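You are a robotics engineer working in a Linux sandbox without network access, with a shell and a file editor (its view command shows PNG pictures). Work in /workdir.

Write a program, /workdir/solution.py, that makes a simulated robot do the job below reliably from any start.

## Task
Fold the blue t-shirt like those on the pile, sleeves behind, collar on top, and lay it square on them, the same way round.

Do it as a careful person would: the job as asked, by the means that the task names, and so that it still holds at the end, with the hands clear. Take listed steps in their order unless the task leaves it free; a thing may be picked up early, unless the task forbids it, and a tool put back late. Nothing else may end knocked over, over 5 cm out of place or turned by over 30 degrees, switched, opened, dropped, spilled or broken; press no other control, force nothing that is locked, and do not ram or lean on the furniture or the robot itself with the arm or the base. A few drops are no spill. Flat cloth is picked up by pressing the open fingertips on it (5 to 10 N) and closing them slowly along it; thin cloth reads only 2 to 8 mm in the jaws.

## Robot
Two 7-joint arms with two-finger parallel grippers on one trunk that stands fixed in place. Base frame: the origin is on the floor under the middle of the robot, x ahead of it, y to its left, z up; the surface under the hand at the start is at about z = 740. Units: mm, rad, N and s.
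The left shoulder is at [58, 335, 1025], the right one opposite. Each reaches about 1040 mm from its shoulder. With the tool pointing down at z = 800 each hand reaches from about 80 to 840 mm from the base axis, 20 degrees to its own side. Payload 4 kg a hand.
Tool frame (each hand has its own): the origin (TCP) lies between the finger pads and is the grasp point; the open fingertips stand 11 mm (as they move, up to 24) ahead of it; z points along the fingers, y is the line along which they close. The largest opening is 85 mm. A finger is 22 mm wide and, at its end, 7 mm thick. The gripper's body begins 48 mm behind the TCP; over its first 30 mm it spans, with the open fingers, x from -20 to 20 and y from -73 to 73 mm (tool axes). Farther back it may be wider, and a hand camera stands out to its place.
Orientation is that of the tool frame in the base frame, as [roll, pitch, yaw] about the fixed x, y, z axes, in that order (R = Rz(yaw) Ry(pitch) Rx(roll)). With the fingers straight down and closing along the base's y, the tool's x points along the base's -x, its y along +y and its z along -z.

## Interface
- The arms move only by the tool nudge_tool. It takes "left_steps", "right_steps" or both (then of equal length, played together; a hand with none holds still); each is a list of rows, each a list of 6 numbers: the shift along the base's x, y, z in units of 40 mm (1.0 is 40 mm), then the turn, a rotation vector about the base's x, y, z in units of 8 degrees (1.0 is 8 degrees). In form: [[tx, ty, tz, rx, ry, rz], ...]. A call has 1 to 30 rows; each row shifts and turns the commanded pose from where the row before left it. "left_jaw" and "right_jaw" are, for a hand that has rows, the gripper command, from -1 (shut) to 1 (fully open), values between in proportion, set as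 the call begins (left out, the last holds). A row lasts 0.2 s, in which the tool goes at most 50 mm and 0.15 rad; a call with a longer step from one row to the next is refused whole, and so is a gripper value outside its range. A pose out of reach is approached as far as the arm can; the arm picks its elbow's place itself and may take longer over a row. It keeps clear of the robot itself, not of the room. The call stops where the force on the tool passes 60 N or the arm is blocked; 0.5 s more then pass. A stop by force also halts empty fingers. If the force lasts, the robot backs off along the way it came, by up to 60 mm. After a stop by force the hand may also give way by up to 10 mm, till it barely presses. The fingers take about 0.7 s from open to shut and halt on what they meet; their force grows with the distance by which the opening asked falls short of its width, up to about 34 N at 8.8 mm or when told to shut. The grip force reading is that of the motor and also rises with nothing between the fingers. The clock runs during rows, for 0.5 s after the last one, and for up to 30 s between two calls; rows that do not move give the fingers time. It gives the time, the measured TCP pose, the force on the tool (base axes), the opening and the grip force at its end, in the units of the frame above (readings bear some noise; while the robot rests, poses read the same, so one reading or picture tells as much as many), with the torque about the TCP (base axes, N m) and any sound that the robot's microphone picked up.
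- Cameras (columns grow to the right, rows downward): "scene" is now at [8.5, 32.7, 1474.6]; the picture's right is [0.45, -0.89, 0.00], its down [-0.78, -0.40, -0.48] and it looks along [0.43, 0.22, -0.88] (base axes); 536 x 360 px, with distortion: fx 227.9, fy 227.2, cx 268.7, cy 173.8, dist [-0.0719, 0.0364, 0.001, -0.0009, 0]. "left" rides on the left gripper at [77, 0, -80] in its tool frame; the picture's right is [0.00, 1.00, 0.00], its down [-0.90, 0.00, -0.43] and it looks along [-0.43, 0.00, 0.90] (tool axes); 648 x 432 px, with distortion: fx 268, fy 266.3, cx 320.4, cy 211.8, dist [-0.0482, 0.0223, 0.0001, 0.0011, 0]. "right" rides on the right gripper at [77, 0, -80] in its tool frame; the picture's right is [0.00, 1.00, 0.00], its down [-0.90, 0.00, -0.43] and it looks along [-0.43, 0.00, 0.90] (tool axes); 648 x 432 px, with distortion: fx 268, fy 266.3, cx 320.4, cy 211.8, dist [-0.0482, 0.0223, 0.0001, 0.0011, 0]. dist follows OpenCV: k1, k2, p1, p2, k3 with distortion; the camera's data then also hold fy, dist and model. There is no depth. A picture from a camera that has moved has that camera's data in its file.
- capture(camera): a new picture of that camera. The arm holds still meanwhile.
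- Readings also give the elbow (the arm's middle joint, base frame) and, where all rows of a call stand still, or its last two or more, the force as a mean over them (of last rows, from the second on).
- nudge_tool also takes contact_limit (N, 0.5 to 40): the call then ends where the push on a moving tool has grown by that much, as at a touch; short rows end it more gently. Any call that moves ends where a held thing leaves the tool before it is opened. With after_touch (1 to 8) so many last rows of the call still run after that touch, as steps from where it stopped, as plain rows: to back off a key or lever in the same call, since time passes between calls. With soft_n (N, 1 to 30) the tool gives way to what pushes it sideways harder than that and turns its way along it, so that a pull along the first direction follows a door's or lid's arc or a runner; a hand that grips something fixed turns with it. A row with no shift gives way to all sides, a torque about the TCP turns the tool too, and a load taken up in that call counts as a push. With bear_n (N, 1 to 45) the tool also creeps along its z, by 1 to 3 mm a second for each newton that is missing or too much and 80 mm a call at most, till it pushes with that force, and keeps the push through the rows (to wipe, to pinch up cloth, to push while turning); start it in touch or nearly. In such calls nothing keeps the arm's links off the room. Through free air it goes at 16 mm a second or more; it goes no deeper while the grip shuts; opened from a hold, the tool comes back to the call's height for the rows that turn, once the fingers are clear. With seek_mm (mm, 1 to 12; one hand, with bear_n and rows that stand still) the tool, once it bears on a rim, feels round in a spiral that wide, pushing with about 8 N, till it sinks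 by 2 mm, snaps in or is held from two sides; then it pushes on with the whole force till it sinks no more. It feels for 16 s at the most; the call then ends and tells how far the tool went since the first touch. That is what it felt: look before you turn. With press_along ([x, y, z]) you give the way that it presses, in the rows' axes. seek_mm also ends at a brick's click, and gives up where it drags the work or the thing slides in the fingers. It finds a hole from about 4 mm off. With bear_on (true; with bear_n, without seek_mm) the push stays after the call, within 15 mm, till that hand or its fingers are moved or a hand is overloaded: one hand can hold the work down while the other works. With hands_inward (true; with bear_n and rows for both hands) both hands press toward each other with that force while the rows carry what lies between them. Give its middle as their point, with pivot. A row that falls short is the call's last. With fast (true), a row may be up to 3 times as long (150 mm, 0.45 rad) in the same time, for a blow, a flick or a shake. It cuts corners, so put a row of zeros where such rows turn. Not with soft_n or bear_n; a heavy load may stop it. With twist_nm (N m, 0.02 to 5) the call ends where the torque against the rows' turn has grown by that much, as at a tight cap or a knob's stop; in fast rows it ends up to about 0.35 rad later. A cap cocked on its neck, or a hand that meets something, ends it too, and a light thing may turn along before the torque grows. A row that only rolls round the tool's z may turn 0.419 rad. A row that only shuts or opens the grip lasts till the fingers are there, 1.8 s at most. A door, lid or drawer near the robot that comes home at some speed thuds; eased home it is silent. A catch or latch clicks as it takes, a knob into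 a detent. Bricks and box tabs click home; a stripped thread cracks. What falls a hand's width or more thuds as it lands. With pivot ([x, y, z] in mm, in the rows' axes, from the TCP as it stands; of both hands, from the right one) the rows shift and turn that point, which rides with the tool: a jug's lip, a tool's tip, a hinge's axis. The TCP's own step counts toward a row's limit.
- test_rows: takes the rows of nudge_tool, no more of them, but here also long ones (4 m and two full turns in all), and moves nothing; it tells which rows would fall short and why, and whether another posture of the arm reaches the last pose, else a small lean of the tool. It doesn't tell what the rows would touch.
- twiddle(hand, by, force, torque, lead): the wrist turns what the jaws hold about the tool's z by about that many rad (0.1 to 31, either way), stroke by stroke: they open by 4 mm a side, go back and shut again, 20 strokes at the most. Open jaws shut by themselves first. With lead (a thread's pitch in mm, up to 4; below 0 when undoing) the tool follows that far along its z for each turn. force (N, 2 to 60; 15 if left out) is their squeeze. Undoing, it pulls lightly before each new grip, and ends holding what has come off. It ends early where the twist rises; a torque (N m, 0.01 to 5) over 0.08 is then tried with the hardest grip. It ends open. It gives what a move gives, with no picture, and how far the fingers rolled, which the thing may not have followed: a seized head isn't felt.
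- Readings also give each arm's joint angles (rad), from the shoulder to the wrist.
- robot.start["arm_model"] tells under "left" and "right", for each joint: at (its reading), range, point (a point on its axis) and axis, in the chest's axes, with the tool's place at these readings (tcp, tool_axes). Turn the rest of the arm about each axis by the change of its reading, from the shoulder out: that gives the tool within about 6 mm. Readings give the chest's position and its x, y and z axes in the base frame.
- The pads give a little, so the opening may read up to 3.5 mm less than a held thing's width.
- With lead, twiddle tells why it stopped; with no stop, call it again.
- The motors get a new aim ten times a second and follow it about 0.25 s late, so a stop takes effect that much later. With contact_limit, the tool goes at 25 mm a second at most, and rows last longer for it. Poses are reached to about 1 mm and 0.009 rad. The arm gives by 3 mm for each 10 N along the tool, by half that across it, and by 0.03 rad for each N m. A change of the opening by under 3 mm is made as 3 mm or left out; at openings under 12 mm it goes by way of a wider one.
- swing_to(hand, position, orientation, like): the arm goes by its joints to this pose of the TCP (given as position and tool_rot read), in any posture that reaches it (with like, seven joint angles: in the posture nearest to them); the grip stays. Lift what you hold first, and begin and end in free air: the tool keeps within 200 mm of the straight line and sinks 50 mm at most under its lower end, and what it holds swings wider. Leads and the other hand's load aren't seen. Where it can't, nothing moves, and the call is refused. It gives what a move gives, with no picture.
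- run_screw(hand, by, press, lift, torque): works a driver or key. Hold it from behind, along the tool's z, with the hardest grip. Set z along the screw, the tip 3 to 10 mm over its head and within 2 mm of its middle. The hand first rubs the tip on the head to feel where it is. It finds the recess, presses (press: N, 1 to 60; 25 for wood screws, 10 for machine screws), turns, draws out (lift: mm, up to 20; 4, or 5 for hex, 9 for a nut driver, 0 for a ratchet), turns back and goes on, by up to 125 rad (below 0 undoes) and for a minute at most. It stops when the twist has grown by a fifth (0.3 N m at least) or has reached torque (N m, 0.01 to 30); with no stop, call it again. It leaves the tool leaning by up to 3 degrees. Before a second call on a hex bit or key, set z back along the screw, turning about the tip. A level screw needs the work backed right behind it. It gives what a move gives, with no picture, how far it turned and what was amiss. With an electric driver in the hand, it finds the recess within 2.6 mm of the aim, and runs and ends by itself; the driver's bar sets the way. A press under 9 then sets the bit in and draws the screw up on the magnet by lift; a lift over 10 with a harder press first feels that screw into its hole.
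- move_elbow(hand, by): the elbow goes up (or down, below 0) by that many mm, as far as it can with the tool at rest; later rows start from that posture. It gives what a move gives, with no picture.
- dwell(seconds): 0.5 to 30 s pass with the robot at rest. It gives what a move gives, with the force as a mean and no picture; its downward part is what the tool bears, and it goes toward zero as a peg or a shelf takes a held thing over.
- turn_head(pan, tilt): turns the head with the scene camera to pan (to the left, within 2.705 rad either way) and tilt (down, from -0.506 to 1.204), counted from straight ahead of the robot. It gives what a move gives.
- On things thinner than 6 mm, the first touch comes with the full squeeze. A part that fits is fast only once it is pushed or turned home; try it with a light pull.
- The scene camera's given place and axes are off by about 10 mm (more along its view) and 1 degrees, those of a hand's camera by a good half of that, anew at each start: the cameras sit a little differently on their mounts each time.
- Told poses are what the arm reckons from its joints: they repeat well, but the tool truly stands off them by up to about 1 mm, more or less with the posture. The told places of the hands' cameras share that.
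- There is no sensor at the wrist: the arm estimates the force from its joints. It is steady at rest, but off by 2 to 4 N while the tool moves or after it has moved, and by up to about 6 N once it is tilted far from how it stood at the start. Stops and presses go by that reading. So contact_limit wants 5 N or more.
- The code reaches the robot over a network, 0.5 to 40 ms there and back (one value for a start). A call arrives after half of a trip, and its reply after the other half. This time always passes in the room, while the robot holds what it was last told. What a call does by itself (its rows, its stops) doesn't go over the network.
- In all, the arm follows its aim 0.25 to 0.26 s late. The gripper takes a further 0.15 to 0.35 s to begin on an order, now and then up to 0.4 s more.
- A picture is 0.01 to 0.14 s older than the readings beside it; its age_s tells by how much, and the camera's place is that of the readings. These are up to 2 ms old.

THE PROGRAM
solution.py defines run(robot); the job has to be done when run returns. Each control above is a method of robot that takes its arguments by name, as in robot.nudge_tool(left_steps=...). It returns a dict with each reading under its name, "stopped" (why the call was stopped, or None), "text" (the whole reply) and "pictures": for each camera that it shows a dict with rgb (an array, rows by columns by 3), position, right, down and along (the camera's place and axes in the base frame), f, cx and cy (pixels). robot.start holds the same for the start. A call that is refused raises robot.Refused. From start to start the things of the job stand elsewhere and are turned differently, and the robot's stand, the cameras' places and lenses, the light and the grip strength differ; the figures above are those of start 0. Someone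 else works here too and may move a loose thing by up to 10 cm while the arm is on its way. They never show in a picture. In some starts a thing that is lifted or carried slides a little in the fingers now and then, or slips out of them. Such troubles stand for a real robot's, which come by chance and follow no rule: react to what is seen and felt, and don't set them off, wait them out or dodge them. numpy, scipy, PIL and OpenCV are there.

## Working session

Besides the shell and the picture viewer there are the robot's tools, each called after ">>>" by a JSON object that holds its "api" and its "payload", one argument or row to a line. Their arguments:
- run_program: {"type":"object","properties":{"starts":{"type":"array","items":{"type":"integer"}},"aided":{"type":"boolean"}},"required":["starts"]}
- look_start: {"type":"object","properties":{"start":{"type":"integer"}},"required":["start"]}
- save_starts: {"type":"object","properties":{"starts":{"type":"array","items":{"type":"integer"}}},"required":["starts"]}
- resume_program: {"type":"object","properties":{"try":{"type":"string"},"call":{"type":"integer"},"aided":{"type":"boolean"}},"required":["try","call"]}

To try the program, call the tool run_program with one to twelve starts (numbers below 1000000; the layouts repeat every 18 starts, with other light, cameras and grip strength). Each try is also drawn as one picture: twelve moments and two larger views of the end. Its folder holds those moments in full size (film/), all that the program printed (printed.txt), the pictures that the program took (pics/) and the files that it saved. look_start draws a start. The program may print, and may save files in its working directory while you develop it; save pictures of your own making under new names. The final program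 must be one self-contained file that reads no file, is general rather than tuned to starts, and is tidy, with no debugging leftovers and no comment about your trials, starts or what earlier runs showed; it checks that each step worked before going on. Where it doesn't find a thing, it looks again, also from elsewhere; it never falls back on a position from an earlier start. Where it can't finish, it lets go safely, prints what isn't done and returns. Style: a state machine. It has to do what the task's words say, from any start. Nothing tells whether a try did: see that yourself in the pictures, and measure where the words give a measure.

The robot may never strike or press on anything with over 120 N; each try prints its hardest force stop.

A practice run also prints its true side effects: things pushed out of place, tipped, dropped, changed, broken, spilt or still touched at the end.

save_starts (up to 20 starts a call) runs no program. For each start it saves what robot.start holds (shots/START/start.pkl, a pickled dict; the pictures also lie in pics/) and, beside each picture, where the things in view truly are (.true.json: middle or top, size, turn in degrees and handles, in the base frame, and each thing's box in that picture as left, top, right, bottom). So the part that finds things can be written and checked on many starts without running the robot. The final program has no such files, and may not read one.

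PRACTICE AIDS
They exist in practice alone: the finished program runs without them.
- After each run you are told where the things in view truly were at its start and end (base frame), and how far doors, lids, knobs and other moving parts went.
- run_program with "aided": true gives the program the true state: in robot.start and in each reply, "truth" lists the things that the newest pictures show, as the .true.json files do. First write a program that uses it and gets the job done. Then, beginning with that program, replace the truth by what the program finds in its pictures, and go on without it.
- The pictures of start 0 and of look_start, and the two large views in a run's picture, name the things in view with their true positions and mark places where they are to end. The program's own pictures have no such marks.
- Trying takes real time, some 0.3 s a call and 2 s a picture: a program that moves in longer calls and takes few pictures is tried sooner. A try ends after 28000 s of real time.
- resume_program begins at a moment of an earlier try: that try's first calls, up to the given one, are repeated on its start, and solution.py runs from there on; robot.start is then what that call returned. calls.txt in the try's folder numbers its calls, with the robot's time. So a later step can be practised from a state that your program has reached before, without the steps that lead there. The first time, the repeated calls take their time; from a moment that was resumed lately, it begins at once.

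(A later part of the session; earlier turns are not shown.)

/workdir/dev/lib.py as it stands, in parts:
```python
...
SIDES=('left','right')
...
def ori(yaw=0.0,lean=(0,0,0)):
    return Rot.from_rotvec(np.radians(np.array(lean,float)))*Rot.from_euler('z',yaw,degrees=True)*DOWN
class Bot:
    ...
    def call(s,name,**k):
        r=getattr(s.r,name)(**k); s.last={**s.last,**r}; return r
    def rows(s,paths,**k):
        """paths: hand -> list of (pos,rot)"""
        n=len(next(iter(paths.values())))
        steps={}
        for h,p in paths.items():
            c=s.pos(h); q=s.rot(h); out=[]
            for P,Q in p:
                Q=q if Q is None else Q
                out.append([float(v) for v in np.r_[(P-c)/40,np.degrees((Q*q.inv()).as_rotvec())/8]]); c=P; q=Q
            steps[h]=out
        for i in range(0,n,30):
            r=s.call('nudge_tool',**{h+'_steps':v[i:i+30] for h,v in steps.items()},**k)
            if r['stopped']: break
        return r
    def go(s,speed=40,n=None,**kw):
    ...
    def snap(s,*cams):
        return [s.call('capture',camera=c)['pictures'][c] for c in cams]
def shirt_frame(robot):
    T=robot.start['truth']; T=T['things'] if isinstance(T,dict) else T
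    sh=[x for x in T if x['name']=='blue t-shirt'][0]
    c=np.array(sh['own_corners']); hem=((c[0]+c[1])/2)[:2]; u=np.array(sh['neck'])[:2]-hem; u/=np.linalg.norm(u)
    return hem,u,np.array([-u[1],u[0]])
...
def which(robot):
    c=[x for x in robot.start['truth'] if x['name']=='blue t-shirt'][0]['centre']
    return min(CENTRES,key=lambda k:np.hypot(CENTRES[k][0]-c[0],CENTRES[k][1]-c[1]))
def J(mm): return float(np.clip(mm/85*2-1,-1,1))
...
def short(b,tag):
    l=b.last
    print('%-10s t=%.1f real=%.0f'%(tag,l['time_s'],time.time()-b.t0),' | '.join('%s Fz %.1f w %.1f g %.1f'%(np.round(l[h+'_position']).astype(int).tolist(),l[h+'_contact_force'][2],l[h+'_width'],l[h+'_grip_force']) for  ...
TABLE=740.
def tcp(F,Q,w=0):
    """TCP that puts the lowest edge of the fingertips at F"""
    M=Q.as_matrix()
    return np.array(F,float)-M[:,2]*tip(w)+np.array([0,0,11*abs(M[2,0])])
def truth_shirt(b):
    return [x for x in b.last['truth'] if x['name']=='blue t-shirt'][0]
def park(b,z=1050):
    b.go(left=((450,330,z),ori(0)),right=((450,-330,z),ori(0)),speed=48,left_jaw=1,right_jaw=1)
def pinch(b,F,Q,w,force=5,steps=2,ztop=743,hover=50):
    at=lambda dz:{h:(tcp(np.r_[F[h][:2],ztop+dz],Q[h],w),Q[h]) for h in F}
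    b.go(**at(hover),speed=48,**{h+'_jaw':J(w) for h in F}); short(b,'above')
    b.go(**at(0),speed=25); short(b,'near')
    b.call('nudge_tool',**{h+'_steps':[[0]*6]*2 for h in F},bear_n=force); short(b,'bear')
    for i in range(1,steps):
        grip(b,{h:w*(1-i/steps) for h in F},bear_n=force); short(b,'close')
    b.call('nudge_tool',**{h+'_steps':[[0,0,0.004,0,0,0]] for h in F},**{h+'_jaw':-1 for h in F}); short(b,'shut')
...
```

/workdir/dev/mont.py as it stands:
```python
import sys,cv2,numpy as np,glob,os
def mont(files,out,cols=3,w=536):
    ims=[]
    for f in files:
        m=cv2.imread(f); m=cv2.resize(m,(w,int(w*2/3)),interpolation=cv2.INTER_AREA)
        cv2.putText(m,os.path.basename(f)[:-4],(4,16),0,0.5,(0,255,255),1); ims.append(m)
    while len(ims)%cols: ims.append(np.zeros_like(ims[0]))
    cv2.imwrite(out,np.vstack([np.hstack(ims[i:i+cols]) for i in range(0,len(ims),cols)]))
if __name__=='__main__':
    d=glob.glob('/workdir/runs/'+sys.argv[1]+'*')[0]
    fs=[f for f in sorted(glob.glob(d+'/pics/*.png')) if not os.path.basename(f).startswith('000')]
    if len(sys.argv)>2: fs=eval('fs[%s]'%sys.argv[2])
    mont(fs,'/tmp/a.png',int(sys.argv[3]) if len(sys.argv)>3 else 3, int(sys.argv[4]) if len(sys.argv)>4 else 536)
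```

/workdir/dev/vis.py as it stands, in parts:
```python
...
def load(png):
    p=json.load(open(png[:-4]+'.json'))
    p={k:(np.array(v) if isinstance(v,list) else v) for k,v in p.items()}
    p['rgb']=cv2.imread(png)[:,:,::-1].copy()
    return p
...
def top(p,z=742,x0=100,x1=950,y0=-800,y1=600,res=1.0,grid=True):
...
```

```bash
cat /workdir/runs/007*/printed.txt
```

```text
L50in R0out
wide t 4.7 [[-0.0, 1.0, 0.0], [-0.0, 0.0, -0.0]] None ["left joints allow a turn about the tool's z of: [2.618, -5.76]", "right joints allow a turn about the tool's z of: [6.283, 0.0]"]
      [-0.681, 0.646, -0.527, 1.937, -0.677, 0.967, 2.274] [-0.077, 1.438, -2.056, 1.655, 1.384, 2.037, 3.058]
in t 6.0 [[1.0, -0.0, -0.0], [-0.0, -0.0, 0.0]] None ["left joints allow a turn about the tool's z of: [2.618, -5.76]", "right joints allow a turn about the tool's z of: [6.283, 0.0]"]
      [-0.553, 0.766, -0.586, 2.018, -0.789, 0.705, 2.339] [0.038, 1.447, -1.881, 1.583, 1.44, 1.881, 3.054]
up t 7.3 [[0.0, 1.0, -105.0], [-1.0, -0.0, -132.0]] None ['right hand out of reach, approached as far as the arm can: row 4 (row 4: joint 6, 7 at its end (1 is at the shoulder); short by 27.0 mm and 0.0 rad)', "left joints allow a turn about the tool's z of: [2.793, -5.411]", "right joints allow a turn about the tool's z of: [6.283, 0.0]"]
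      [-0.569, 0.51, -0.588, 1.929, -0.744, 0.965, 2.103] [0.091, 1.377, -2.04, 1.466, 1.401, 2.051, 3.061]
over t 8.4 [[-91.0, 445.0, -93.0], [-79.0, 471.0, -124.0]] None ['right hand out of reach, approached as far as the arm can: row 2 (row 2: joint 6, 7 at its end (1 is at the shoulder); short by 29.0 mm and 0.0 rad)', "left joints allow a turn about the tool's z of: [2.793, -5.236]", "right joints allow a turn about the tool's z of: [6.283, 0.0]"]
      [-0.44, 0.517, -0.616, 1.881, -0.768, 0.901, 1.998] [0.024, 1.363, -2.056, 1.513, 1.372, 2.056, 3.058]
down t 11.3 [[44.0, 124.0, 20.0], [55.0, 157.0, 12.0]] None ['right hand out of reach, approached as far as the arm can: row 12 (row 12: joint 6, 7 at its end (1 is at the shoulder); short by 27.0 mm and 0.0 rad)', "left joints allow a turn about the tool's z of: [3.316, -5.061]", "right joints allow a turn about the tool's z of: [6.283, 0.0]"]
      [0.298, 0.696, -0.698, 1.826, -0.981, 0.281, 1.812] [-0.77, 1.412, -2.281, 2.136, 1.007, 2.051, 3.058]
wide t 12.0 [[-54.0, -35.0, -66.0], [-37.0, 124.0, -87.0]] None ['right hand out of reach, approached as far as the arm can: row 1 (row 1: joint 6, 7 at its end (1 is at the shoulder); short by 25.0 mm and 0.0 rad)', "left joints allow a turn about the tool's z of: [3.142, -5.061]", "right joints allow a turn about the tool's z of: [6.283, 0.0]"]
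      [0.293, 0.661, -0.653, 1.799, -0.941, 0.367, 1.768] [-0.771, 1.41, -2.283, 2.133, 1.005, 2.053, 3.061]
L50in R40in
wide t 18.2 [[-0.0, 0.0, -0.0], [-0.0, -0.0, -0.0]] None ["left joints allow a turn about the tool's z of: [2.618, -5.76]", "right joints allow a turn about the tool's z of: [5.236, -2.793]"]
      [-0.525, 0.593, -0.297, 1.95, -0.799, 1.049, 2.391] [-0.75, 0.969, -1.384, 1.95, 0.492, 0.663, 0.864]
in t 19.3 [[-0.0, -1.0, -0.0], [-1.0, 1.0, -1.0]] None ["left joints allow a turn about the tool's z of: [2.618, -5.76]", "right joints allow a turn about the tool's z of: [5.411, -2.967]"]
      [-0.408, 0.71, -0.374, 2.019, -0.93, 0.82, 2.457] [-0.504, 0.984, -1.197, 1.97, 0.565, 0.44, 0.77]
up t 21.6 [[0.0, 0.0, 1.0], [0.0, 0.0, 1.0]] None ["left joints allow a turn about the tool's z of: [2.967, -5.061]", "right joints allow a turn about the tool's z of: [4.538, -2.967]"]
      [-0.435, 0.3, -0.372, 1.766, -0.799, 1.283, 1.962] [-0.648, 0.756, -1.581, 1.653, 0.314, 0.953, 0.74]
over t 25.9 [[-0.0, 1.0, -0.0], [-0.0, -1.0, 0.0]] None ["left joints allow a turn about the tool's z of: [2.094, -4.014]", "right joints allow a turn about the tool's z of: [5.061, -1.745]"]
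      [0.682, 1.14, -0.244, 0.187, -0.487, 1.306, 0.97] [-1.103, 1.115, -1.58, 0.778, 0.501, 1.915, 1.461]
down t 28.7 [[0.0, -0.0, 0.0], [-1.0, -0.0, -0.0]] None ["left joints allow a turn about the tool's z of: [3.316, -4.887]", "right joints allow a turn about the tool's z of: [6.283, -2.094]"]
      [0.634, 0.826, -0.6, 1.581, -0.742, 0.204, 1.461] [-1.82, 1.288, -1.655, 1.772, 0.579, 1.529, 1.485]
wide t 30.9 [[0.0, 0.0, 0.0], [0.0, 0.0, 0.0]] None ["left joints allow a turn about the tool's z of: [2.967, -4.887]", "right joints allow a turn about the tool's z of: [5.411, -2.269]"]
      [0.178, 0.59, -0.632, 1.625, -0.688, 0.649, 1.531] [-1.576, 1.114, -1.705, 1.546, 0.426, 1.574, 1.367]
L60in R20out
wide t 38.5 [[1.0, 1.0, -0.0], [-2.0, 1.0, -1.0]] None ["left joints allow a turn about the tool's z of: [2.443, -5.934]", "right joints allow a turn about the tool's z of: [6.283, 0.0]"]
      [-0.73, 0.763, -0.503, 1.929, -0.766, 1.049, 2.438] [-0.178, 1.686, -2.398, 1.84, 1.482, 2.049, 3.06]
in t 39.9 [[-0.0, 47.0, 33.0], [-1.0, -52.0, 39.0]] None ['right hand out of reach, approached as far as the arm can: row 1 (row 1: joint 6, 7 at its end (1 is at the shoulder); short by 9.0 mm and 0.0 rad)', "left joints allow a turn about the tool's z of: [2.443, -5.934]", "right joints allow a turn about the tool's z of: [6.283, 0.0]"]
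      [-0.695, 0.796, -0.518, 1.963, -0.803, 0.969, 2.471] [-0.143, 1.709, -2.389, 1.834, 1.522, 2.047, 3.063]
up t 41.9 [[-0.0, -1.0, 0.0], [-2.0, -5.0, -17.0]] None ['right hand out of reach, approached as far as the arm can: row 7 (row 7: joint 6, 7 at its end (1 is at the shoulder); short by 18.0 mm and 0.0 rad)', "left joints allow a turn about the tool's z of: [2.967, -5.236]", "right joints allow a turn about the tool's z of: [6.283, 0.0]"]
      [-0.668, 0.421, -0.604, 1.826, -0.86, 1.248, 2.072] [-0.026, 1.342, -2.403, 1.485, 1.37, 2.054, 3.063]
over t 42.6 [[-97.0, 473.0, 0.0], [-79.0, 476.0, -17.0]] None ['right hand out of reach, approached as far as the arm can: row 1 (row 1: joint 6, 7 at its end (1 is at the shoulder); short by 10.0 mm and 0.0 rad)', "left joints allow a turn about the tool's z of: [2.967, -5.236]", "right joints allow a turn about the tool's z of: [6.283, 0.0]"]
      [-0.611, 0.44, -0.623, 1.819, -0.885, 1.197, 2.051] [-0.068, 1.346, -2.416, 1.508, 1.349, 2.058, 3.061]
down t 45.2 [[58.0, 186.0, 66.0], [73.0, 213.0, 66.0]] None ['right hand out of reach, approached as far as the arm can: row 10 (row 10: joint 6, 7 at its end (1 is at the shoulder); short by 27.0 mm and 0.0 rad)', "left joints allow a turn about the tool's z of: [3.142, -5.411]", "right joints allow a turn about the tool's z of: [6.283, 0.0]"]
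      [-0.014, 0.667, -0.829, 1.981, -1.356, 0.421, 2.309] [-0.724, 1.525, -2.566, 2.011, 0.983, 2.051, 3.065]
wide t 45.9 [[-42.0, 16.0, -29.0], [-19.0, 178.0, -34.0]] None ['right hand out of reach, approached as far as the arm can: row 1 (row 1: joint 6, 7 at its end (1 is at the shoulder); short by 24.0 mm and 0.0 rad)', "left joints allow a turn about the tool's z of: [3.142, -5.411]", "right joints allow a turn about the tool's z of: [6.283, 0.0]"]
      [0.0, 0.658, -0.799, 1.946, -1.292, 0.456, 2.241] [-0.731, 1.525, -2.567, 2.014, 0.979, 2.051, 3.06]
```

```bash
cd /workdir/dev; python3 -c "
from vis import *
r=[]
for s in (1,5,11):
  p=load(f'../shots/{s}/pics/000_scene.png')
  r.append(np.vstack([top(p,z=z,x0=-400,x1=1400,y0=-1500,y1=300,res=3) for z in (0,740)]))
cv2.imwrite('/tmp/b.png',np.hstack(r))"
```

```text
(no output)
```

View /tmp/b.png

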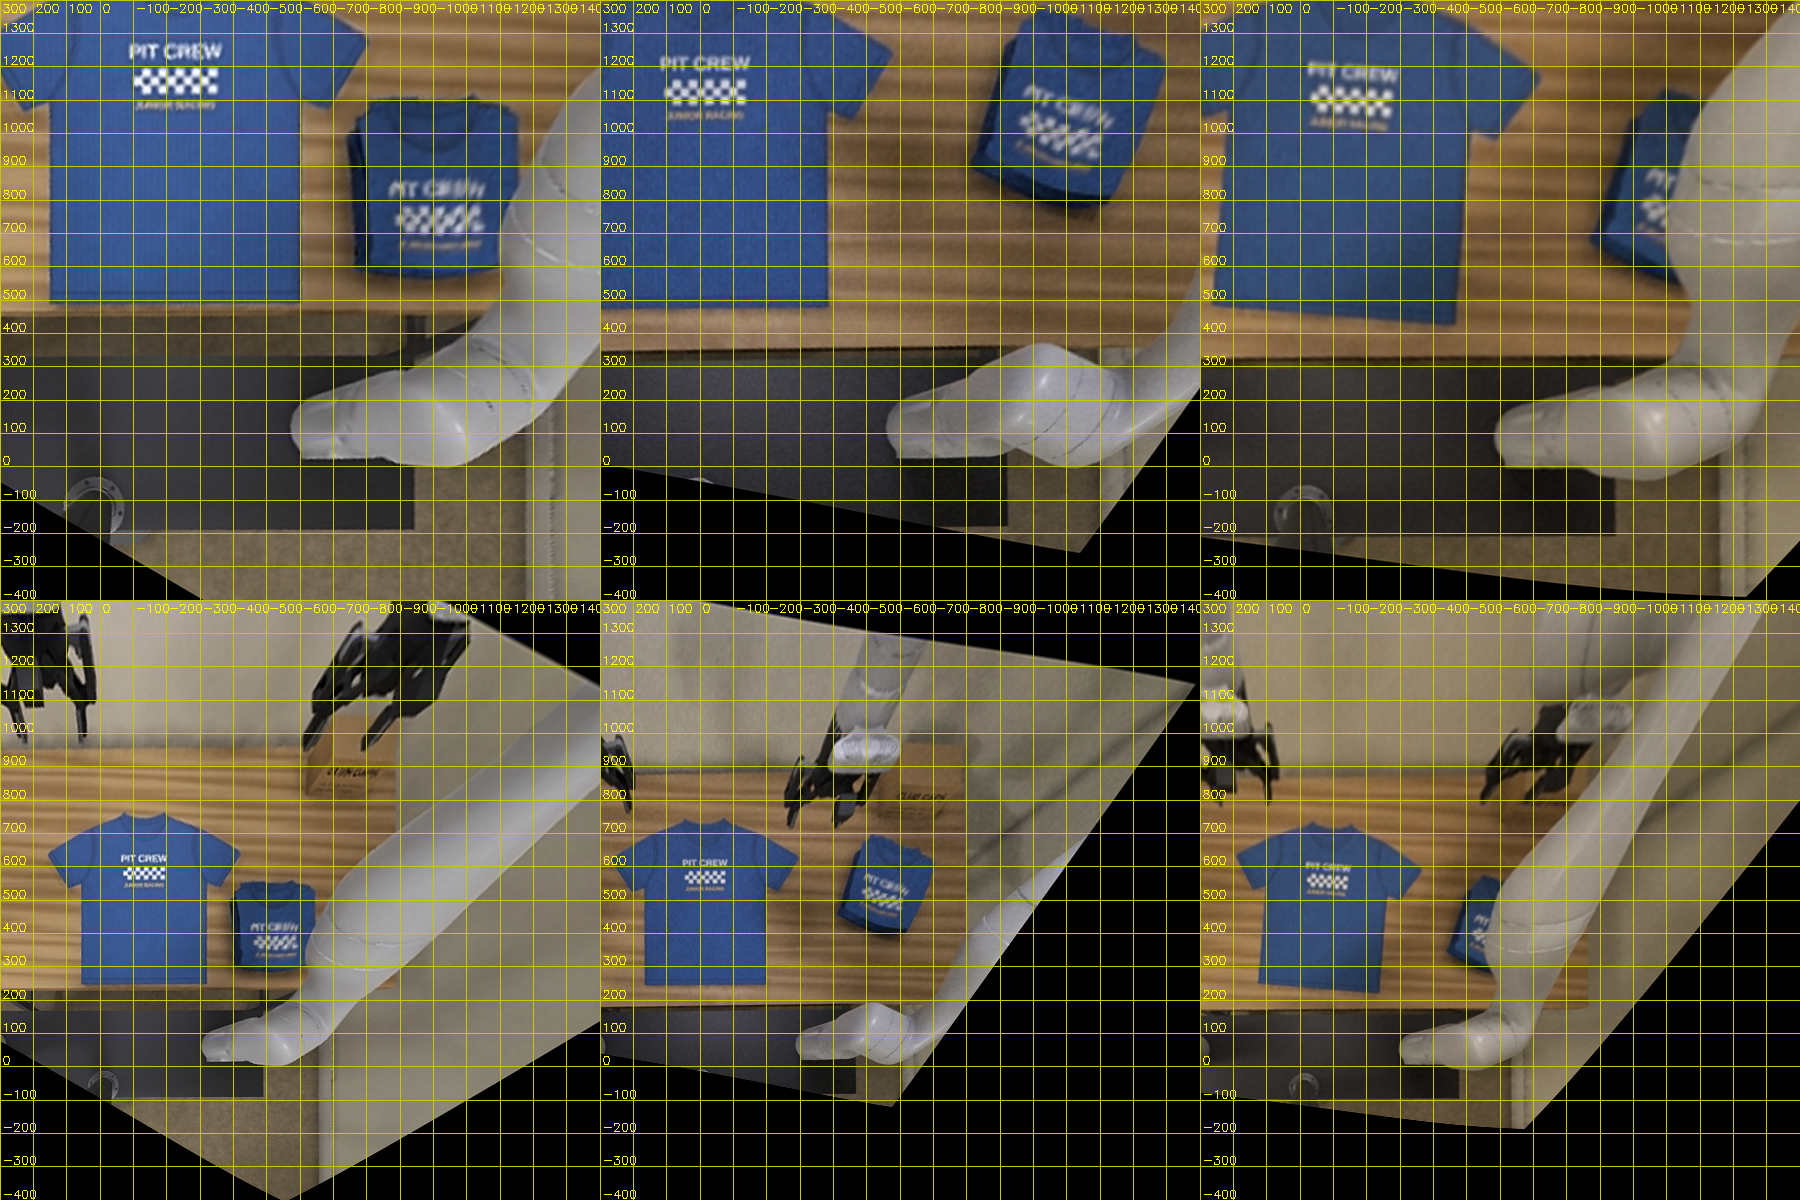

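```bash
cd /workdir/dev; cat > reach.py <<'EOF'
from lib import *
import json
for i in range(18):
    t=json.load(open(f'../shots/{i}/pics/000_scene.true.json'))['things']
    p=max([x for x in t if x['name'].startswith('folded')],key=lambda x:x['centre'][2])
    pa=p['yaw']+90; R=Rot.from_euler('z',pa,degrees=True)
    out=[]
    for a,z in((130,1047),(0,920),(-105,820)):
      F=np.r_[p['centre'][:2],0]+R.apply([a,84,z])
      best=None
      for lean in range(45,90,5):
        for tw in range(-10,61,5):
            q=Rot.from_euler('z',tw,degrees=True)*R*ori(90,(-lean,0,0))
            W=F-q.apply([0,0,333.5]); d=np.linalg.norm(W-[58,335,1025])
            c=(lean-45)**2+tw**2+max(0,d-715)*1000
            if best is None or c<best[0]: best=(c,lean,tw,round(d))
      out.append(best[1:])
    print(i,p['centre'][:2],pa,out)
EOF
python3 reach.py
```

```text
0 [412.0, -420.0] 2.0 [(45, 0, 690), (45, 0, 569), (45, 0, 500)]
1 [386.0, -466.0] 0.0 [(45, 0, 713), (45, 0, 597), (45, 0, 531)]
2 [477.0, -385.0] -8.0 [(55, 10, 703), (45, 0, 628), (45, 0, 530)]
3 [484.0, -431.0] 13.0 [(45, 0, 692), (45, 0, 591), (45, 0, 541)]
4 [410.0, -413.0] -5.0 [(45, 5, 706), (45, 0, 588), (45, 0, 503)]
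5 [505.0, -531.0] -20.0 [(85, 40, 712), (60, 15, 710), (45, 0, 701)]
6 [493.0, -512.0] 25.0 [(45, 0, 702), (45, 0, 646), (45, 0, 636)]
7 [393.0, -487.0] 2.0 [(45, 5, 710), (45, 0, 612), (45, 0, 552)]
8 [543.0, -484.0] 24.0 [(45, 5, 712), (45, 0, 649), (45, 0, 626)]
9 [434.0, -402.0] -10.0 [(50, 10, 709), (45, 0, 618), (45, 0, 521)]
10 [400.0, -375.0] 5.0 [(45, 0, 639), (45, 0, 519), (45, 0, 453)]
11 [405.0, -545.0] -21.0 [(70, 30, 715), (50, 10, 705), (45, 0, 655)]
12 [425.0, -389.0] 8.0 [(45, 0, 649), (45, 0, 536), (45, 0, 476)]
13 [435.0, -309.0] -7.0 [(45, 0, 693), (45, 0, 545), (45, 0, 443)]
14 [403.0, -443.0] -7.0 [(50, 5, 712), (45, 0, 614), (45, 0, 529)]
15 [495.0, -353.0] -17.0 [(55, 20, 715), (45, 0, 667), (45, 0, 556)]
16 [387.0, -291.0] -13.0 [(45, 0, 680), (45, 0, 526), (45, 0, 418)]
17 [512.0, -338.0] 26.0 [(45, 0, 600), (45, 0, 514), (45, 0, 485)]
```

```bash
cd /workdir/dev; python3 -c "
from vis import *; import glob
r=[top(load(f'../runs/006_start{s}/pics/031_scene.png'),z=748,x0=170,x1=750,y0=-150,y1=250,res=1) for s in (7,9,14)]
r.append(top(load(f'../runs/006_start14/pics/041_left.png'),z=748,x0=170,x1=750,y0=-150,y1=250,res=1))
a=np.hstack(r)
m=[cv2.imread(f'../runs/006_start14/pics/{n}.png') for n in ('045_right','049_right')]
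m=np.hstack([cv2.resize(x[100:340,200:560],(800,533)) for x in m])
cv2.imwrite('/tmp/b.png',np.vstack([a,m]))"
```

```text
(no output)
```

View /tmp/b.png

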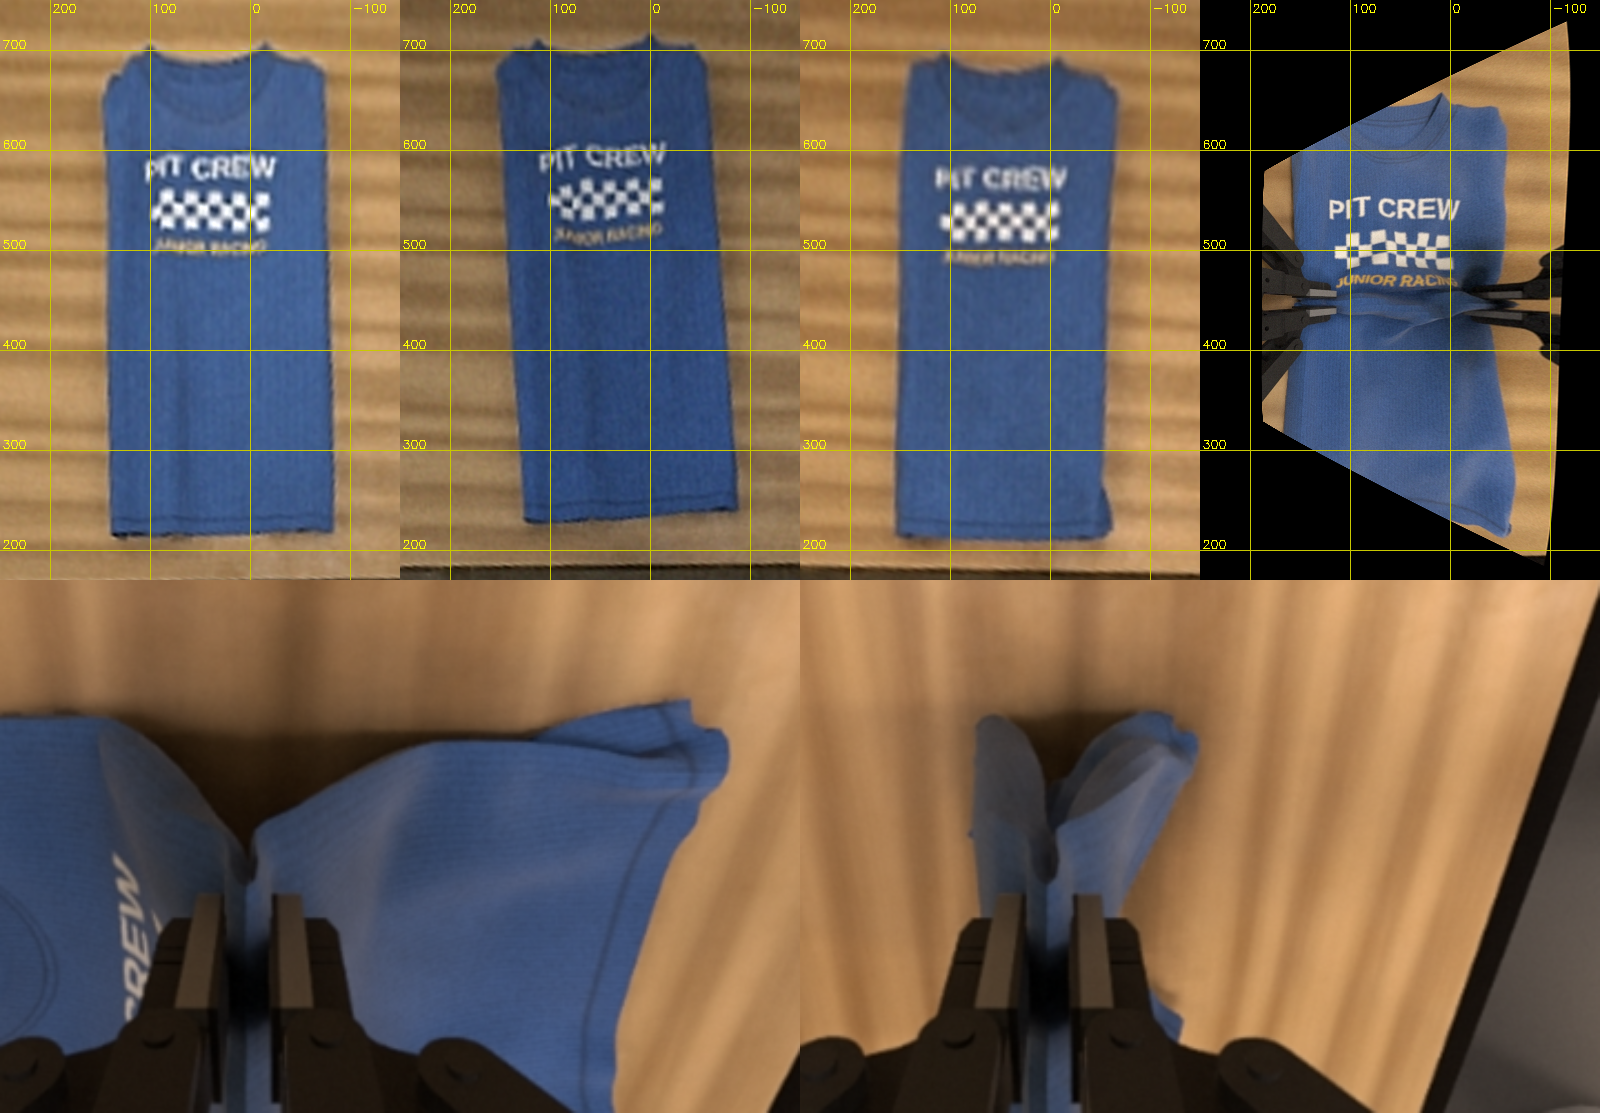

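```bash
cd /workdir/dev; python3 - <<'EOF'
s=open('lib.py').read()
s=s[:s.index('def pinch(')]
s=s.replace("""            if r['stopped']: break
""","""            t=[l for l in r['text'].split('\\n') if not l.startswith(('left_','right_','chest','head','time_s','left joints','right joints'))]
            if t: print('   !!',t)
            if r['stopped']: break
""")
s+='''
SH={'left':np.array([58,335,1025.]),'right':np.array([58,-335,1025.])}
HOME={'left':[-0.45,0.5,-0.9,1.55,0.45,1.3,2.55],'right':[-0.45,0.5,-0.9,1.55,0.45,1.3,2.55]}
def span(h,F,q): return np.linalg.norm(np.array(F)-q.apply([0,0,333.5])-SH[h])
def pinch(b,F,Q,w,force=5,steps=2,ztop=743,hover=50,shift=(0,0,0)):
    at=lambda dz:{h:(tcp(np.r_[F[h][:2],ztop+dz],Q[h],w),Q[h]) for h in F}
    b.go(**at(hover),speed=48,**{h+'_jaw':J(w) for h in F}); short(b,'above')
    b.go(**at(0),speed=25); short(b,'near')
    k=dict(bear_n=force,press_along=[0,0,-1])
    b.call('nudge_tool',**{h+'_steps':[[0]*6]*2 for h in F},**k); short(b,'bear')
    d=np.array(shift,float)/40/steps/2
    for i in range(1,steps):
        b.call('nudge_tool',**{h+'_steps':[[*d,0,0,0]]*2 for h in F},**{h+'_jaw':J(w*(1-i/steps)) for h in F},**k); short(b,'close')
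    b.call('nudge_tool',**{h+'_steps':[[d[0],d[1],0.015,0,0,0]]*2+[[0,0,-0.015,0,0,0]] for h in F},**{h+'_jaw':-1 for h in F}); short(b,'shut')
def side_fold(b,hem,u,v,s,drag,w=50,force=5,c0=107,a_near=22,a_far=448,stretch=3,tilt=38,asym=True):
    yaw=np.degrees(np.arctan2(u[1],u[0]))
    P=lambda a,c,z: np.r_[hem+a*u+s*c*v,z]
    far='left' if s>0 else 'right'; near='right' if far=='left' else 'left'
    u3=np.r_[u,0]; v3=np.r_[v,0]
    Q={far:ori(yaw,-30*v3),near:ori(yaw)}; A={far:a_far,near:a_near}
    b.go(**{far:(tcp(P(a_far,c0,900),Q[far]),Q[far])},speed=48)
    pinch(b,{h:P(A[h],c0,0) for h in A},Q,w,force,shift=-s*v3*w/2*asym)
    b.snap(near)
    c0-=w/2*asym
    A[far]+=stretch; A[near]-=stretch
    def wp(c,z,t):
        out={}
        for h in A:
            F=P(A[h],c0+c,TABLE+z)
            for tt in np.arange(t,-30,-2):
                q=Rot.from_rotvec(-s*np.radians(tt)*u3)*Q[h]
                if span(h,F,q)<715: break
            out[h]=(tcp(F,q),q)
        return out
    e=max(0,drag-35); d=drag-e
    pts=[wp(-10+e/4,30,0),wp(-160+e,168,0)]
    b.way({h:[p[h] for p in pts] for h in A},speed=30); short(b,'lifted')
    b.snap(near)
    pts=[wp(-90+e+d*.2,100,tilt*.5),wp(-45+e+d*.4,55,tilt),wp(-8+e+d,18,tilt),wp(drag,12,tilt)]
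    b.way({h:[p[h] for p in pts] for h in A},speed=22); short(b,'laid')
    b.snap(near)
    b.call('nudge_tool',**{h+'_steps':[[0,0,0.004,0,0,0]] for h in A},**{h+'_jaw':J(35) for h in A}); short(b,'open')
    pts=[wp(drag+15,45,tilt),wp(drag+15,160,0)]
    b.way({h:[p[h] for p in pts] for h in A},speed=40); short(b,'away')
def last_fold(b,hem,u,v,half,pile,w=50,inset=25,force=5,a_mid=240,leanL=50,end=-105):
    yaw=np.degrees(np.arctan2(u[1],u[0]))
    S={'left':1,'right':-1}
    def pose(o,ang,a,c,z,tilt=0):
        R=Rot.from_euler('z',ang,degrees=True); out={}; T=Rot.from_euler('y',-tilt,degrees=True)
        for h in SIDES:
            F=np.r_[o,0]+R.apply([a,S[h]*c,z])
            if h=='right': q=R*T*ori(-90,(40,0,0))
            else:
                best=None
                for lean in range(leanL,90,5):
                    for tw in range(0,61,5):
                        q=Rot.from_euler('z',tw,degrees=True)*R*T*ori(90,(-lean,0,0))
                        k=(lean-leanL)**2+tw**2+max(0,span(h,F,q)-715)*1000
                        if best is None or k<best[0]: best=(k,q)
                q=best[1]
            out[h]=(tcp(F,q),q)
        return out
    c=half-inset
    p=pose(hem,yaw,a_mid,c+60,900); b.go(**p,speed=48)
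    Q={h:p[h][1] for h in SIDES}
    pinch(b,{h:hem+a_mid*u+S[h]*c*v for h in SIDES},Q,w,force,ztop=746)
    b.snap('left','right')
    def way(pts,speed): b.way({h:[p[h] for p in pts] for h in SIDES},speed=speed)
    pc=np.array(pile['centre'][:2]); pa=pile['yaw']+90; top=802
    pts=[pose(hem,yaw,a_mid,c+2,850),pose(hem,yaw,a_mid,c+2,1070)]
    over=[pose(pc,pa,135,c+2,1070)]
    down=[pose(pc,pa,128,c+2,top+240),pose(pc,pa,75,c+2,top+188,0),pose(pc,pa,20,c+2,top+135,10),pose(pc,pa,end+20,c+2,top+35,25),pose(pc,pa,end,c+2,top+18,35)]
    away=[pose(pc,pa,end-20,c+25,top+50,35),pose(pc,pa,end-20,c+60,top+200,0)]
    way(pts,25); short(b,'up'); b.snap('left','right','scene')
    way(over,25); short(b,'over'); b.snap('left','scene')
    way(down,20); short(b,'laid')
    b.snap('left','right','scene')
    b.call('nudge_tool',**{h+'_steps':[[0,0,0.004,0,0,0]] for h in SIDES},**{h+'_jaw':J(35) for h in SIDES}); short(b,'open')
    way(away,35); short(b,'away')
    b.go(left=((450,150,1050),ori(0)),right=((pc[0]+10,pc[1],1050),ori(0)),speed=48,left_jaw=1,right_jaw=1); b.snap('right','scene')
def refind(b,s):
    b.snap('scene'); t=truth_shirt(b); print(t); c=np.array(t['own_corners'])[:,:2]
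    i,j=(0,3) if s>0 else (1,2)
    d=c[j]-c[i]; ang=np.arctan2(d[1],d[0])-s*np.arctan2(91.5,386)
    u=np.array([np.cos(ang),np.sin(ang)]); v=np.array([-u[1],u[0]])
    return c[i]-s*182.5*v,u,v
def strip(b):
    b.snap('scene'); t=truth_shirt(b); print(t)
    c=np.array(t['corners'])[:,:2]; hem=(c[0]+c[1])/2; u=(c[2]+c[3])/2-hem; u/=np.linalg.norm(u); v=np.array([-u[1],u[0]])
    return hem,u,v,((c[0]-c[1])@v+(c[3]-c[2])@v)/4
'''
open('lib.py','w').write(s)
EOF
cat > e6.py <<'EOF'
def run(robot):
    b=Bot(robot); k=which(robot)
    hem,u,v=shirt_frame(robot)
    pile=max([x for x in robot.start['truth'] if x['name'].startswith('folded')],key=lambda x:x['centre'][2])
    b.call('turn_head',pan=-0.2,tilt=1.05)
    s=-1 if hem[1]>40 else 1
    drag=max(35,s*(40-hem[1])) if s<0 else max(35,-hem[1])
    if k==16: drag=70
    side_fold(b,hem,u,v,s,drag,c0=104)
    hem,u,v=refind(b,-s)
    side_fold(b,hem,u,v,-s,20,c0=107)
    park(b,950)
    hem,u,v,half=strip(b)
    last_fold(b,hem,u,v,half,pile,leanL=55 if k==5 else 50)
    print(truth_shirt(b))
EOF
cat lib.py e6.py > ../solution.py
```

```text
(no output)
```

>>> {"api": "run_program", "payload": {
  "starts": [5,2,16],
  "aided": true
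}}

```text
start 5: the program ran to its end; ended at 77 s after 54 calls; force stops 0; side effects: none; picture: runs/008_start5/film.png
truly, at the start (base frame, mm): blue t-shirt middle [501.0, -20.0, 742.0], its own corners (two of the hem, then the upper outer ends) [[243.0, 164.0, 742.0], [240.0, -200.0, 743.0], [626.0, -295.0, 743.0], [630.0, 254.0, 743.0]], the middle of its top edge [725.0, -21.0, 742.0], 100% lying open; folded blue t-shirt middle [505.0, -531.0, 792.0], turned -110.0 degrees; folded blue t-shirt middle [505.0, -541.0, 771.0], turned -109.0 degrees; folded blue t-shirt middle [512.0, -535.0, 750.0], turned -112.0 degrees
truly, at the end (base frame, mm): blue t-shirt middle [661.0, -547.0, 781.0], its own corners (two of the hem, then the upper outer ends) [[640.0, -474.0, 755.0], [552.0, -633.0, 803.0], [641.0, -558.0, 766.0], [652.0, -524.0, 747.0]], the middle of its top edge [673.0, -497.0, 742.0], 20% lying open; folded blue t-shirt middle [505.0, -531.0, 792.0], turned -110.0 degrees; folded blue t-shirt middle [505.0, -541.0, 771.0], turned -109.0 degrees; folded blue t-shirt middle [512.0, -535.0, 750.0], turned -112.0 degrees; cap carton middle [785.0, -620.0, 785.0], turned -94.0 degrees
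 Fz 7.9 w 6.2 g 2.0 | [677, -72, 768] Fz 6.3 w 4.3 g 5.2 
lifted     t=32.1 real=208 [262, 100, 927] Fz -1.8 w 4.3 g 19.3 | [681, 87, 931] Fz 1.8 w 4.3 g 4.7 
laid       t=35.5 real=242 [258, -99, 771] Fz 0.0 w 4.3 g 20.0 | [679, -105, 773] Fz 0.7 w 4.3 g 5.1 
open       t=36.7 real=252 [258, -99, 772] Fz 1.5 w 34.7 g 0.1 | [679, -105, 774] Fz 1.1 w 35.1 g 0.2 
away       t=39.8 real=266 [258, -99, 922] Fz -1.9 w 35.1 g 0.0 | [678, -106, 925] Fz 1.9 w 35.5 g 0.0 
{'name': 'blue t-shirt', 'centre': [498.0, -4.0, 746.0], 'corners': [[242.0, 108.0, 742.0], [240.0, -103.0, 746.0], [704.0, -101.0, 749.0], [700.0, 90.0, 741.0]], 'top_z': 769.0, 'own_corners': [[243.0, 43.0, 742.0], [243.0, -36.0, 742.0], [630.0, 48.0, 746.0], [624.0, -58.0, 741.0]], 'lies_open': 0.55, 'neck': [718.0, 0.0, 742.0]}
above      t=46.9 real=274 [482, 91, 816] Fz -0.3 w 50.3 g 0.2 | [479, -91, 818] Fz 0.8 w 50.3 g 0.0 
near       t=47.9 real=279 [483, 90, 767] Fz -0.7 w 50.3 g 0.0 | [479, -90, 770] Fz 1.1 w 50.3 g 0.1 
bear       t=48.9 real=285 [483, 90, 764] Fz 3.8 w 50.3 g 0.6 | [480, -90, 768] Fz 1.8 w 50.3 g 0.4 
close      t=51.4 real=306 [482, 90, 766] Fz 5.8 w 25.4 g 1.5 | [479, -90, 769] Fz 5.4 w 25.0 g 1.3 
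shut       t=57.3 real=374 [483, 90, 766] Fz 4.1 w 6.6 g 11.1 | [480, -90, 770] Fz 5.2 w 7.4 g 9.2 
up         t=60.8 real=409 [482, 96, 1091] Fz -2.3 w 6.2 g 11.3 | [479, -95, 1094] Fz -1.2 w 7.0 g 8.3 
   !! ['right hand out of reach, approached as far as the arm can: row 23 (row 23: joint 6 at its end (1 is at the shoulder); short by 10.0 mm and 0.0 rad)']
over       t=66.4 real=454 [634, -438, 1083] Fz -1.0 w 6.2 g 11.1 | [587, -609, 1095] Fz 0.1 w 6.6 g 8.4 
   !! ['right hand out of reach, approached as far as the arm can: row 2 (row 2: joint 6 at its end (1 is at the shoulder); short by 16.0 mm and 0.0 rad)']
laid       t=67.7 real=466 [640, -459, 1069] Fz -1.1 w 6.2 g 10.8 | [588, -621, 1087] Fz 0.8 w 6.6 g 8.1 
open       t=69.1 real=483 [639, -459, 1070] Fz -0.6 w 35.5 g 0.1 | [588, -621, 1088] Fz 1.2 w 34.7 g 0.1 
away       t=73.2 real=491 [440, -342, 1025] Fz -2.0 w 35.5 g 0.0 | [335, -630, 1027] Fz -0.9 w 34.7 g 0.0 
{'name': 'blue t-shirt', 'centre': [661.0, -547.0, 781.0], 'corners': [[545.0, -633.0, 812.0], [695.0, -660.0, 756.0], [711.0, -412.0, 741.0], [673.0, -409.0, 741.0]], 'top_z': 845.0, 'own_corners': [[640.0, -474.0, 755.0], [552.0, -633.0, 803.0], [641.0, -558.0, 766.0], [652.0, -524.0, 747.0]], 'lies_open': 0.2, 'neck': [673.0, -497.0, 742.0]}

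start 2: the program ran to its end; ended at 88 s after 54 calls; force stops 0; side effects: none; picture: runs/008_start2/film.png
truly, at the start (base frame, mm): blue t-shirt middle [545.0, 147.0, 742.0], its own corners (two of the hem, then the upper outer ends) [[266.0, 299.0, 742.0], [307.0, -63.0, 743.0], [702.0, -111.0, 742.0], [640.0, 434.0, 743.0]], the middle of its top edge [768.0, 172.0, 742.0], 100% lying open; folded blue t-shirt middle [477.0, -385.0, 792.0], turned -98.0 degrees; folded blue t-shirt middle [478.0, -397.0, 771.0], turned -97.0 degrees; folded blue t-shirt middle [484.0, -394.0, 750.0], turned -100.0 degrees
truly, at the end (base frame, mm): blue t-shirt middle [468.0, -380.0, 815.0], its own corners (two of the hem, then the upper outer ends) [[586.0, -316.0, 808.0], [560.0, -485.0, 807.0], [506.0, -404.0, 807.0], [528.0, -380.0, 819.0]], the middle of its top edge [583.0, -404.0, 804.0], 31% lying open; folded blue t-shirt middle [477.0, -385.0, 792.0], turned -98.0 degrees; folded blue t-shirt middle [478.0, -397.0, 771.0], turned -97.0 degrees; folded blue t-shirt middle [484.0, -394.0, 750.0], turned -100.0 degrees; cap carton middle [835.0, -470.0, 785.0], turned -94.0 degrees
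l=176 [718, 201, 766] Fz 3.0 w 49.6 g 0.2 | [306, 148, 764] Fz 3.6 w 50.3 g 0.8 
bear       t=29.0 real=184 [718, 201, 766] Fz 4.4 w 50.0 g 0.1 | [306, 148, 764] Fz 4.2 w 50.3 g 0.1 
close      t=30.6 real=196 [720, 188, 768] Fz 7.7 w 22.4 g 0.4 | [308, 137, 766] Fz 7.3 w 21.1 g 1.9 
shut       t=32.2 real=215 [721, 176, 769] Fz 7.3 w 5.1 g 11.7 | [309, 125, 766] Fz 6.7 w 4.1 g 15.8 
lifted     t=35.3 real=245 [742, 18, 931] Fz 2.0 w 5.1 g 11.2 | [325, -37, 928] Fz -1.0 w 4.1 g 15.7 
laid       t=39.3 real=281 [718, 208, 773] Fz 3.0 w 4.8 g 10.5 | [301, 156, 772] Fz 2.3 w 4.1 g 15.2 
open       t=40.6 real=292 [718, 208, 774] Fz 4.9 w 34.7 g 0.0 | [301, 156, 772] Fz 2.9 w 34.7 g 0.1 
away       t=44.0 real=305 [717, 212, 925] Fz 3.1 w 34.7 g 0.0 | [301, 157, 924] Fz -0.6 w 35.4 g 0.1 
{'name': 'blue t-shirt', 'centre': [553.0, 88.0, 746.0], 'corners': [[288.0, 161.0, 757.0], [310.0, -48.0, 747.0], [773.0, 23.0, 758.0], [743.0, 214.0, 747.0]], 'top_z': 763.0, 'own_corners': [[296.0, 94.0, 742.0], [303.0, 17.0, 742.0], [681.0, 67.0, 741.0], [686.0, 55.0, 746.0]], 'lies_open': 0.55, 'neck': [769.0, 112.0, 742.0]}
above      t=52.9 real=316 [524, 180, 817] Fz 1.6 w 50.0 g 0.2 | [548, 0, 818] Fz 0.4 w 50.3 g 0.1 
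near       t=54.0 real=321 [525, 180, 768] Fz 1.2 w 50.0 g 0.1 | [549, 0, 770] Fz 0.6 w 50.3 g 0.1 
bear       t=54.9 real=330 [525, 179, 766] Fz 2.4 w 50.0 g 0.2 | [549, 1, 767] Fz 2.8 w 50.3 g 0.7 
close      t=60.6 real=387 [525, 179, 767] Fz 5.3 w 24.8 g 0.0 | [550, 1, 769] Fz 4.9 w 24.5 g 0.1 
shut       t=66.6 real=440 [525, 179, 768] Fz 4.5 w 6.5 g 9.1 | [550, 1, 769] Fz 5.1 w 6.8 g 30.8 
up         t=70.0 real=469 [523, 184, 1092] Fz 1.2 w 6.1 g 7.3 | [549, -3, 1092] Fz -1.2 w 6.8 g 30.3 
over       t=74.7 real=506 [622, -307, 1091] Fz 1.2 w 6.1 g 7.8 | [598, -496, 1095] Fz -0.8 w 6.8 g 30.6 
laid       t=79.4 real=550 [378, -273, 841] Fz 2.0 w 5.4 g 6.2 | [350, -461, 842] Fz -0.4 w 6.5 g 29.5 
open       t=80.8 real=567 [378, -273, 840] Fz 1.8 w 34.7 g 0.0 | [350, -461, 842] Fz -0.2 w 35.7 g 0.1 
away       t=83.7 real=577 [374, -215, 1026] Fz 0.6 w 34.7 g 0.1 | [332, -518, 1028] Fz -1.9 w 35.7 g 0.1 
{'name': 'blue t-shirt', 'centre': [468.0, -380.0, 815.0], 'corners': [[347.0, -474.0, 828.0], [546.0, -517.0, 812.0], [580.0, -265.0, 807.0], [374.0, -270.0, 828.0]], 'top_z': 840.0, 'own_corners': [[586.0, -316.0, 808.0], [560.0, -485.0, 807.0], [506.0, -404.0, 807.0], [528.0, -380.0, 819.0]], 'lies_open': 0.31, 'neck': [583.0, -404.0, 804.0]}

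start 16: the program ran to its end; ended at 75 s after 54 calls; force stops 0; side effects: none; picture: runs/008_start16/film.png
truly, at the start (base frame, mm): blue t-shirt middle [469.0, 108.0, 742.0], its own corners (two of the hem, then the upper outer ends) [[224.0, 311.0, 742.0], [196.0, -53.0, 743.0], [574.0, -175.0, 743.0], [617.0, 372.0, 743.0]], the middle of its top edge [692.0, 91.0, 742.0], 100% lying open; folded blue t-shirt middle [387.0, -291.0, 792.0], turned -103.0 degrees; folded blue t-shirt middle [387.0, -306.0, 771.0], turned -102.0 degrees; folded blue t-shirt middle [394.0, -299.0, 750.0], turned -105.0 degrees
truly, at the end (base frame, mm): blue t-shirt middle [463.0, 57.0, 746.0], its own corners (two of the hem, then the upper outer ends) [[210.0, 125.0, 742.0], [206.0, 30.0, 742.0], [589.0, 90.0, 742.0], [588.0, 2.0, 745.0]], the middle of its top edge [684.0, 45.0, 742.0], 56% lying open; folded blue t-shirt middle [387.0, -291.0, 792.0], turned -103.0 degrees; folded blue t-shirt middle [387.0, -306.0, 771.0], turned -102.0 degrees; folded blue t-shirt middle [394.0, -299.0, 750.0], turned -105.0 degrees
he shoulder); short by 13.0 mm and 0.122 rad)']
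   !! ['left hand out of reach, approached as far as the arm can: row 1 (row 1: joint 4 at its end (1 is at the shoulder); short by 14.0 mm and 0.122 rad)', 'right hand out of reach, approached as far as the arm can: row 1 (row 1: joint 6 at its end (1 is at the shoulder); short by 11.0 mm and 0.017 rad)']
above      t=52.4 real=300 [310, 271, 938] Fz -2.2 w 49.9 g 0.1 | [595, -52, 931] Fz -0.5 w 50.5 g 0.0 
   !! ['left hand out of reach, approached as far as the arm can: row 1 (row 1: joint 4 at its end (1 is at the shoulder); short by 17.0 mm and 0.122 rad)', 'right hand out of reach, approached as far as the arm can: row 1 (row 1: joint 6 at its end (1 is at the shoulder); short by 20.0 mm and 0.017 rad)']
near       t=53.2 real=301 [310, 271, 938] Fz -1.8 w 49.9 g 0.0 | [596, -49, 928] Fz -1.0 w 50.5 g 0.0 
bear       t=54.1 real=302 [311, 272, 935] Fz 0.1 w 49.9 g 0.0 | [596, -49, 923] Fz -1.4 w 50.5 g 0.1 
close      t=55.7 real=305 [312, 272, 934] Fz -0.6 w 25.1 g 0.1 | [596, -49, 917] Fz -1.0 w 25.1 g 0.0 
shut       t=57.6 real=308 [312, 272, 935] Fz -0.1 w 0.0 g 33.6 | [596, -49, 918] Fz -2.4 w 0.0 g 32.0 
   !! ['left hand out of reach, approached as far as the arm can: row 1 (row 1: joint 4 at its end (1 is at the shoulder); short by 12.0 mm and 0.14 rad)', 'right hand out of reach, approached as far as the arm can: row 1 (row 1: joint 6 at its end (1 is at the shoulder); short by 15.0 mm and 0.017 rad)']
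up         t=58.5 real=313 [312, 272, 935] Fz -0.4 w 0.0 g 33.0 | [597, -44, 917] Fz -0.9 w 0.0 g 31.8 
over       t=63.6 real=331 [569, -100, 1092] Fz -2.1 w 0.0 g 34.1 | [469, -539, 1095] Fz 0.5 w 0.0 g 31.6 
laid       t=68.3 real=348 [327, -45, 841] Fz -1.2 w 0.0 g 33.2 | [224, -482, 840] Fz 2.3 w 0.0 g 31.8 
open       t=69.8 real=353 [327, -45, 841] Fz -1.2 w 34.7 g 0.1 | [224, -482, 841] Fz 2.4 w 34.7 g 0.1 
   !! ['left hand out of reach, approached as far as the arm can: row 1 (row 1: joint 4 at its end (1 is at the shoulder); short by 12.0 mm and 0.0 rad)']
away       t=70.5 real=354 [325, -38, 848] Fz -2.3 w 34.7 g 0.1 | [211, -490, 858] Fz 1.1 w 34.7 g 0.0 
{'name': 'blue t-shirt', 'centre': [463.0, 57.0, 746.0], 'corners': [[201.0, -28.0, 753.0], [664.0, -63.0, 751.0], [672.0, 145.0, 741.0], [214.0, 183.0, 752.0]], 'top_z': 761.0, 'own_corners': [[210.0, 125.0, 742.0], [206.0, 30.0, 742.0], [589.0, 90.0, 742.0], [588.0, 2.0, 745.0]], 'lies_open': 0.56, 'neck': [684.0, 45.0, 742.0]}
```

```bash
cd /workdir/dev; python3 -c "
from mont import *
for s in (5,2,16):
    fs=[f for f in sorted(glob.glob(f'../runs/008_start{s}/pics/*.png')) if '/000' not in f]
    mont(fs,f'/tmp/a{s}.png',5,390)"; for s in 5 2 16; do grep -E '!!|STOP' ../runs/008_start$s/printed.txt; echo; done
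```

```text
   !! ['right hand out of reach, approached as far as the arm can: row 23 (row 23: joint 6 at its end (1 is at the shoulder); short by 10.0 mm and 0.0 rad)']
   !! ['right hand out of reach, approached as far as the arm can: row 2 (row 2: joint 6 at its end (1 is at the shoulder); short by 16.0 mm and 0.0 rad)']

   !! ['right hand out of reach, approached as far as the arm can: row 5 (row 5: joint 4 at its end (1 is at the shoulder); short by 10.0 mm and 0.035 rad)']

   !! ['left hand out of reach, approached as far as the arm can: row 12 (row 12: joint 4 at its end (1 is at the shoulder); short by 13.0 mm and 0.122 rad)']
   !! ['left hand out of reach, approached as far as the arm can: row 1 (row 1: joint 4 at its end (1 is at the shoulder); short by 14.0 mm and 0.122 rad)', 'right hand out of reach, approached as far as the arm can: row 1 (row 1: joint 6 at its end (1 is at the shoulder); short by 11.0 mm and 0.017 rad)']
   !! ['left hand out of reach, approached as far as the arm can: row 1 (row 1: joint 4 at its end (1 is at the shoulder); short by 17.0 mm and 0.122 rad)', 'right hand out of reach, approached as far as the arm can: row 1 (row 1: joint 6 at its end (1 is at the shoulder); short by 20.0 mm and 0.017 rad)']
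   !! ['left hand out of reach, approached as far as the arm can: row 1 (row 1: joint 4 at its end (1 is at the shoulder); short by 12.0 mm and 0.14 rad)', 'right hand out of reach, approached as far as the arm can: row 1 (row 1: joint 6 at its end (1 is at the shoulder); short by 15.0 mm and 0.017 rad)']
   !! ['left hand out of reach, approached as far as the arm can: row 1 (row 1: joint 4 at its end (1 is at the shoulder); short by 12.0 mm and 0.0 rad)']
```

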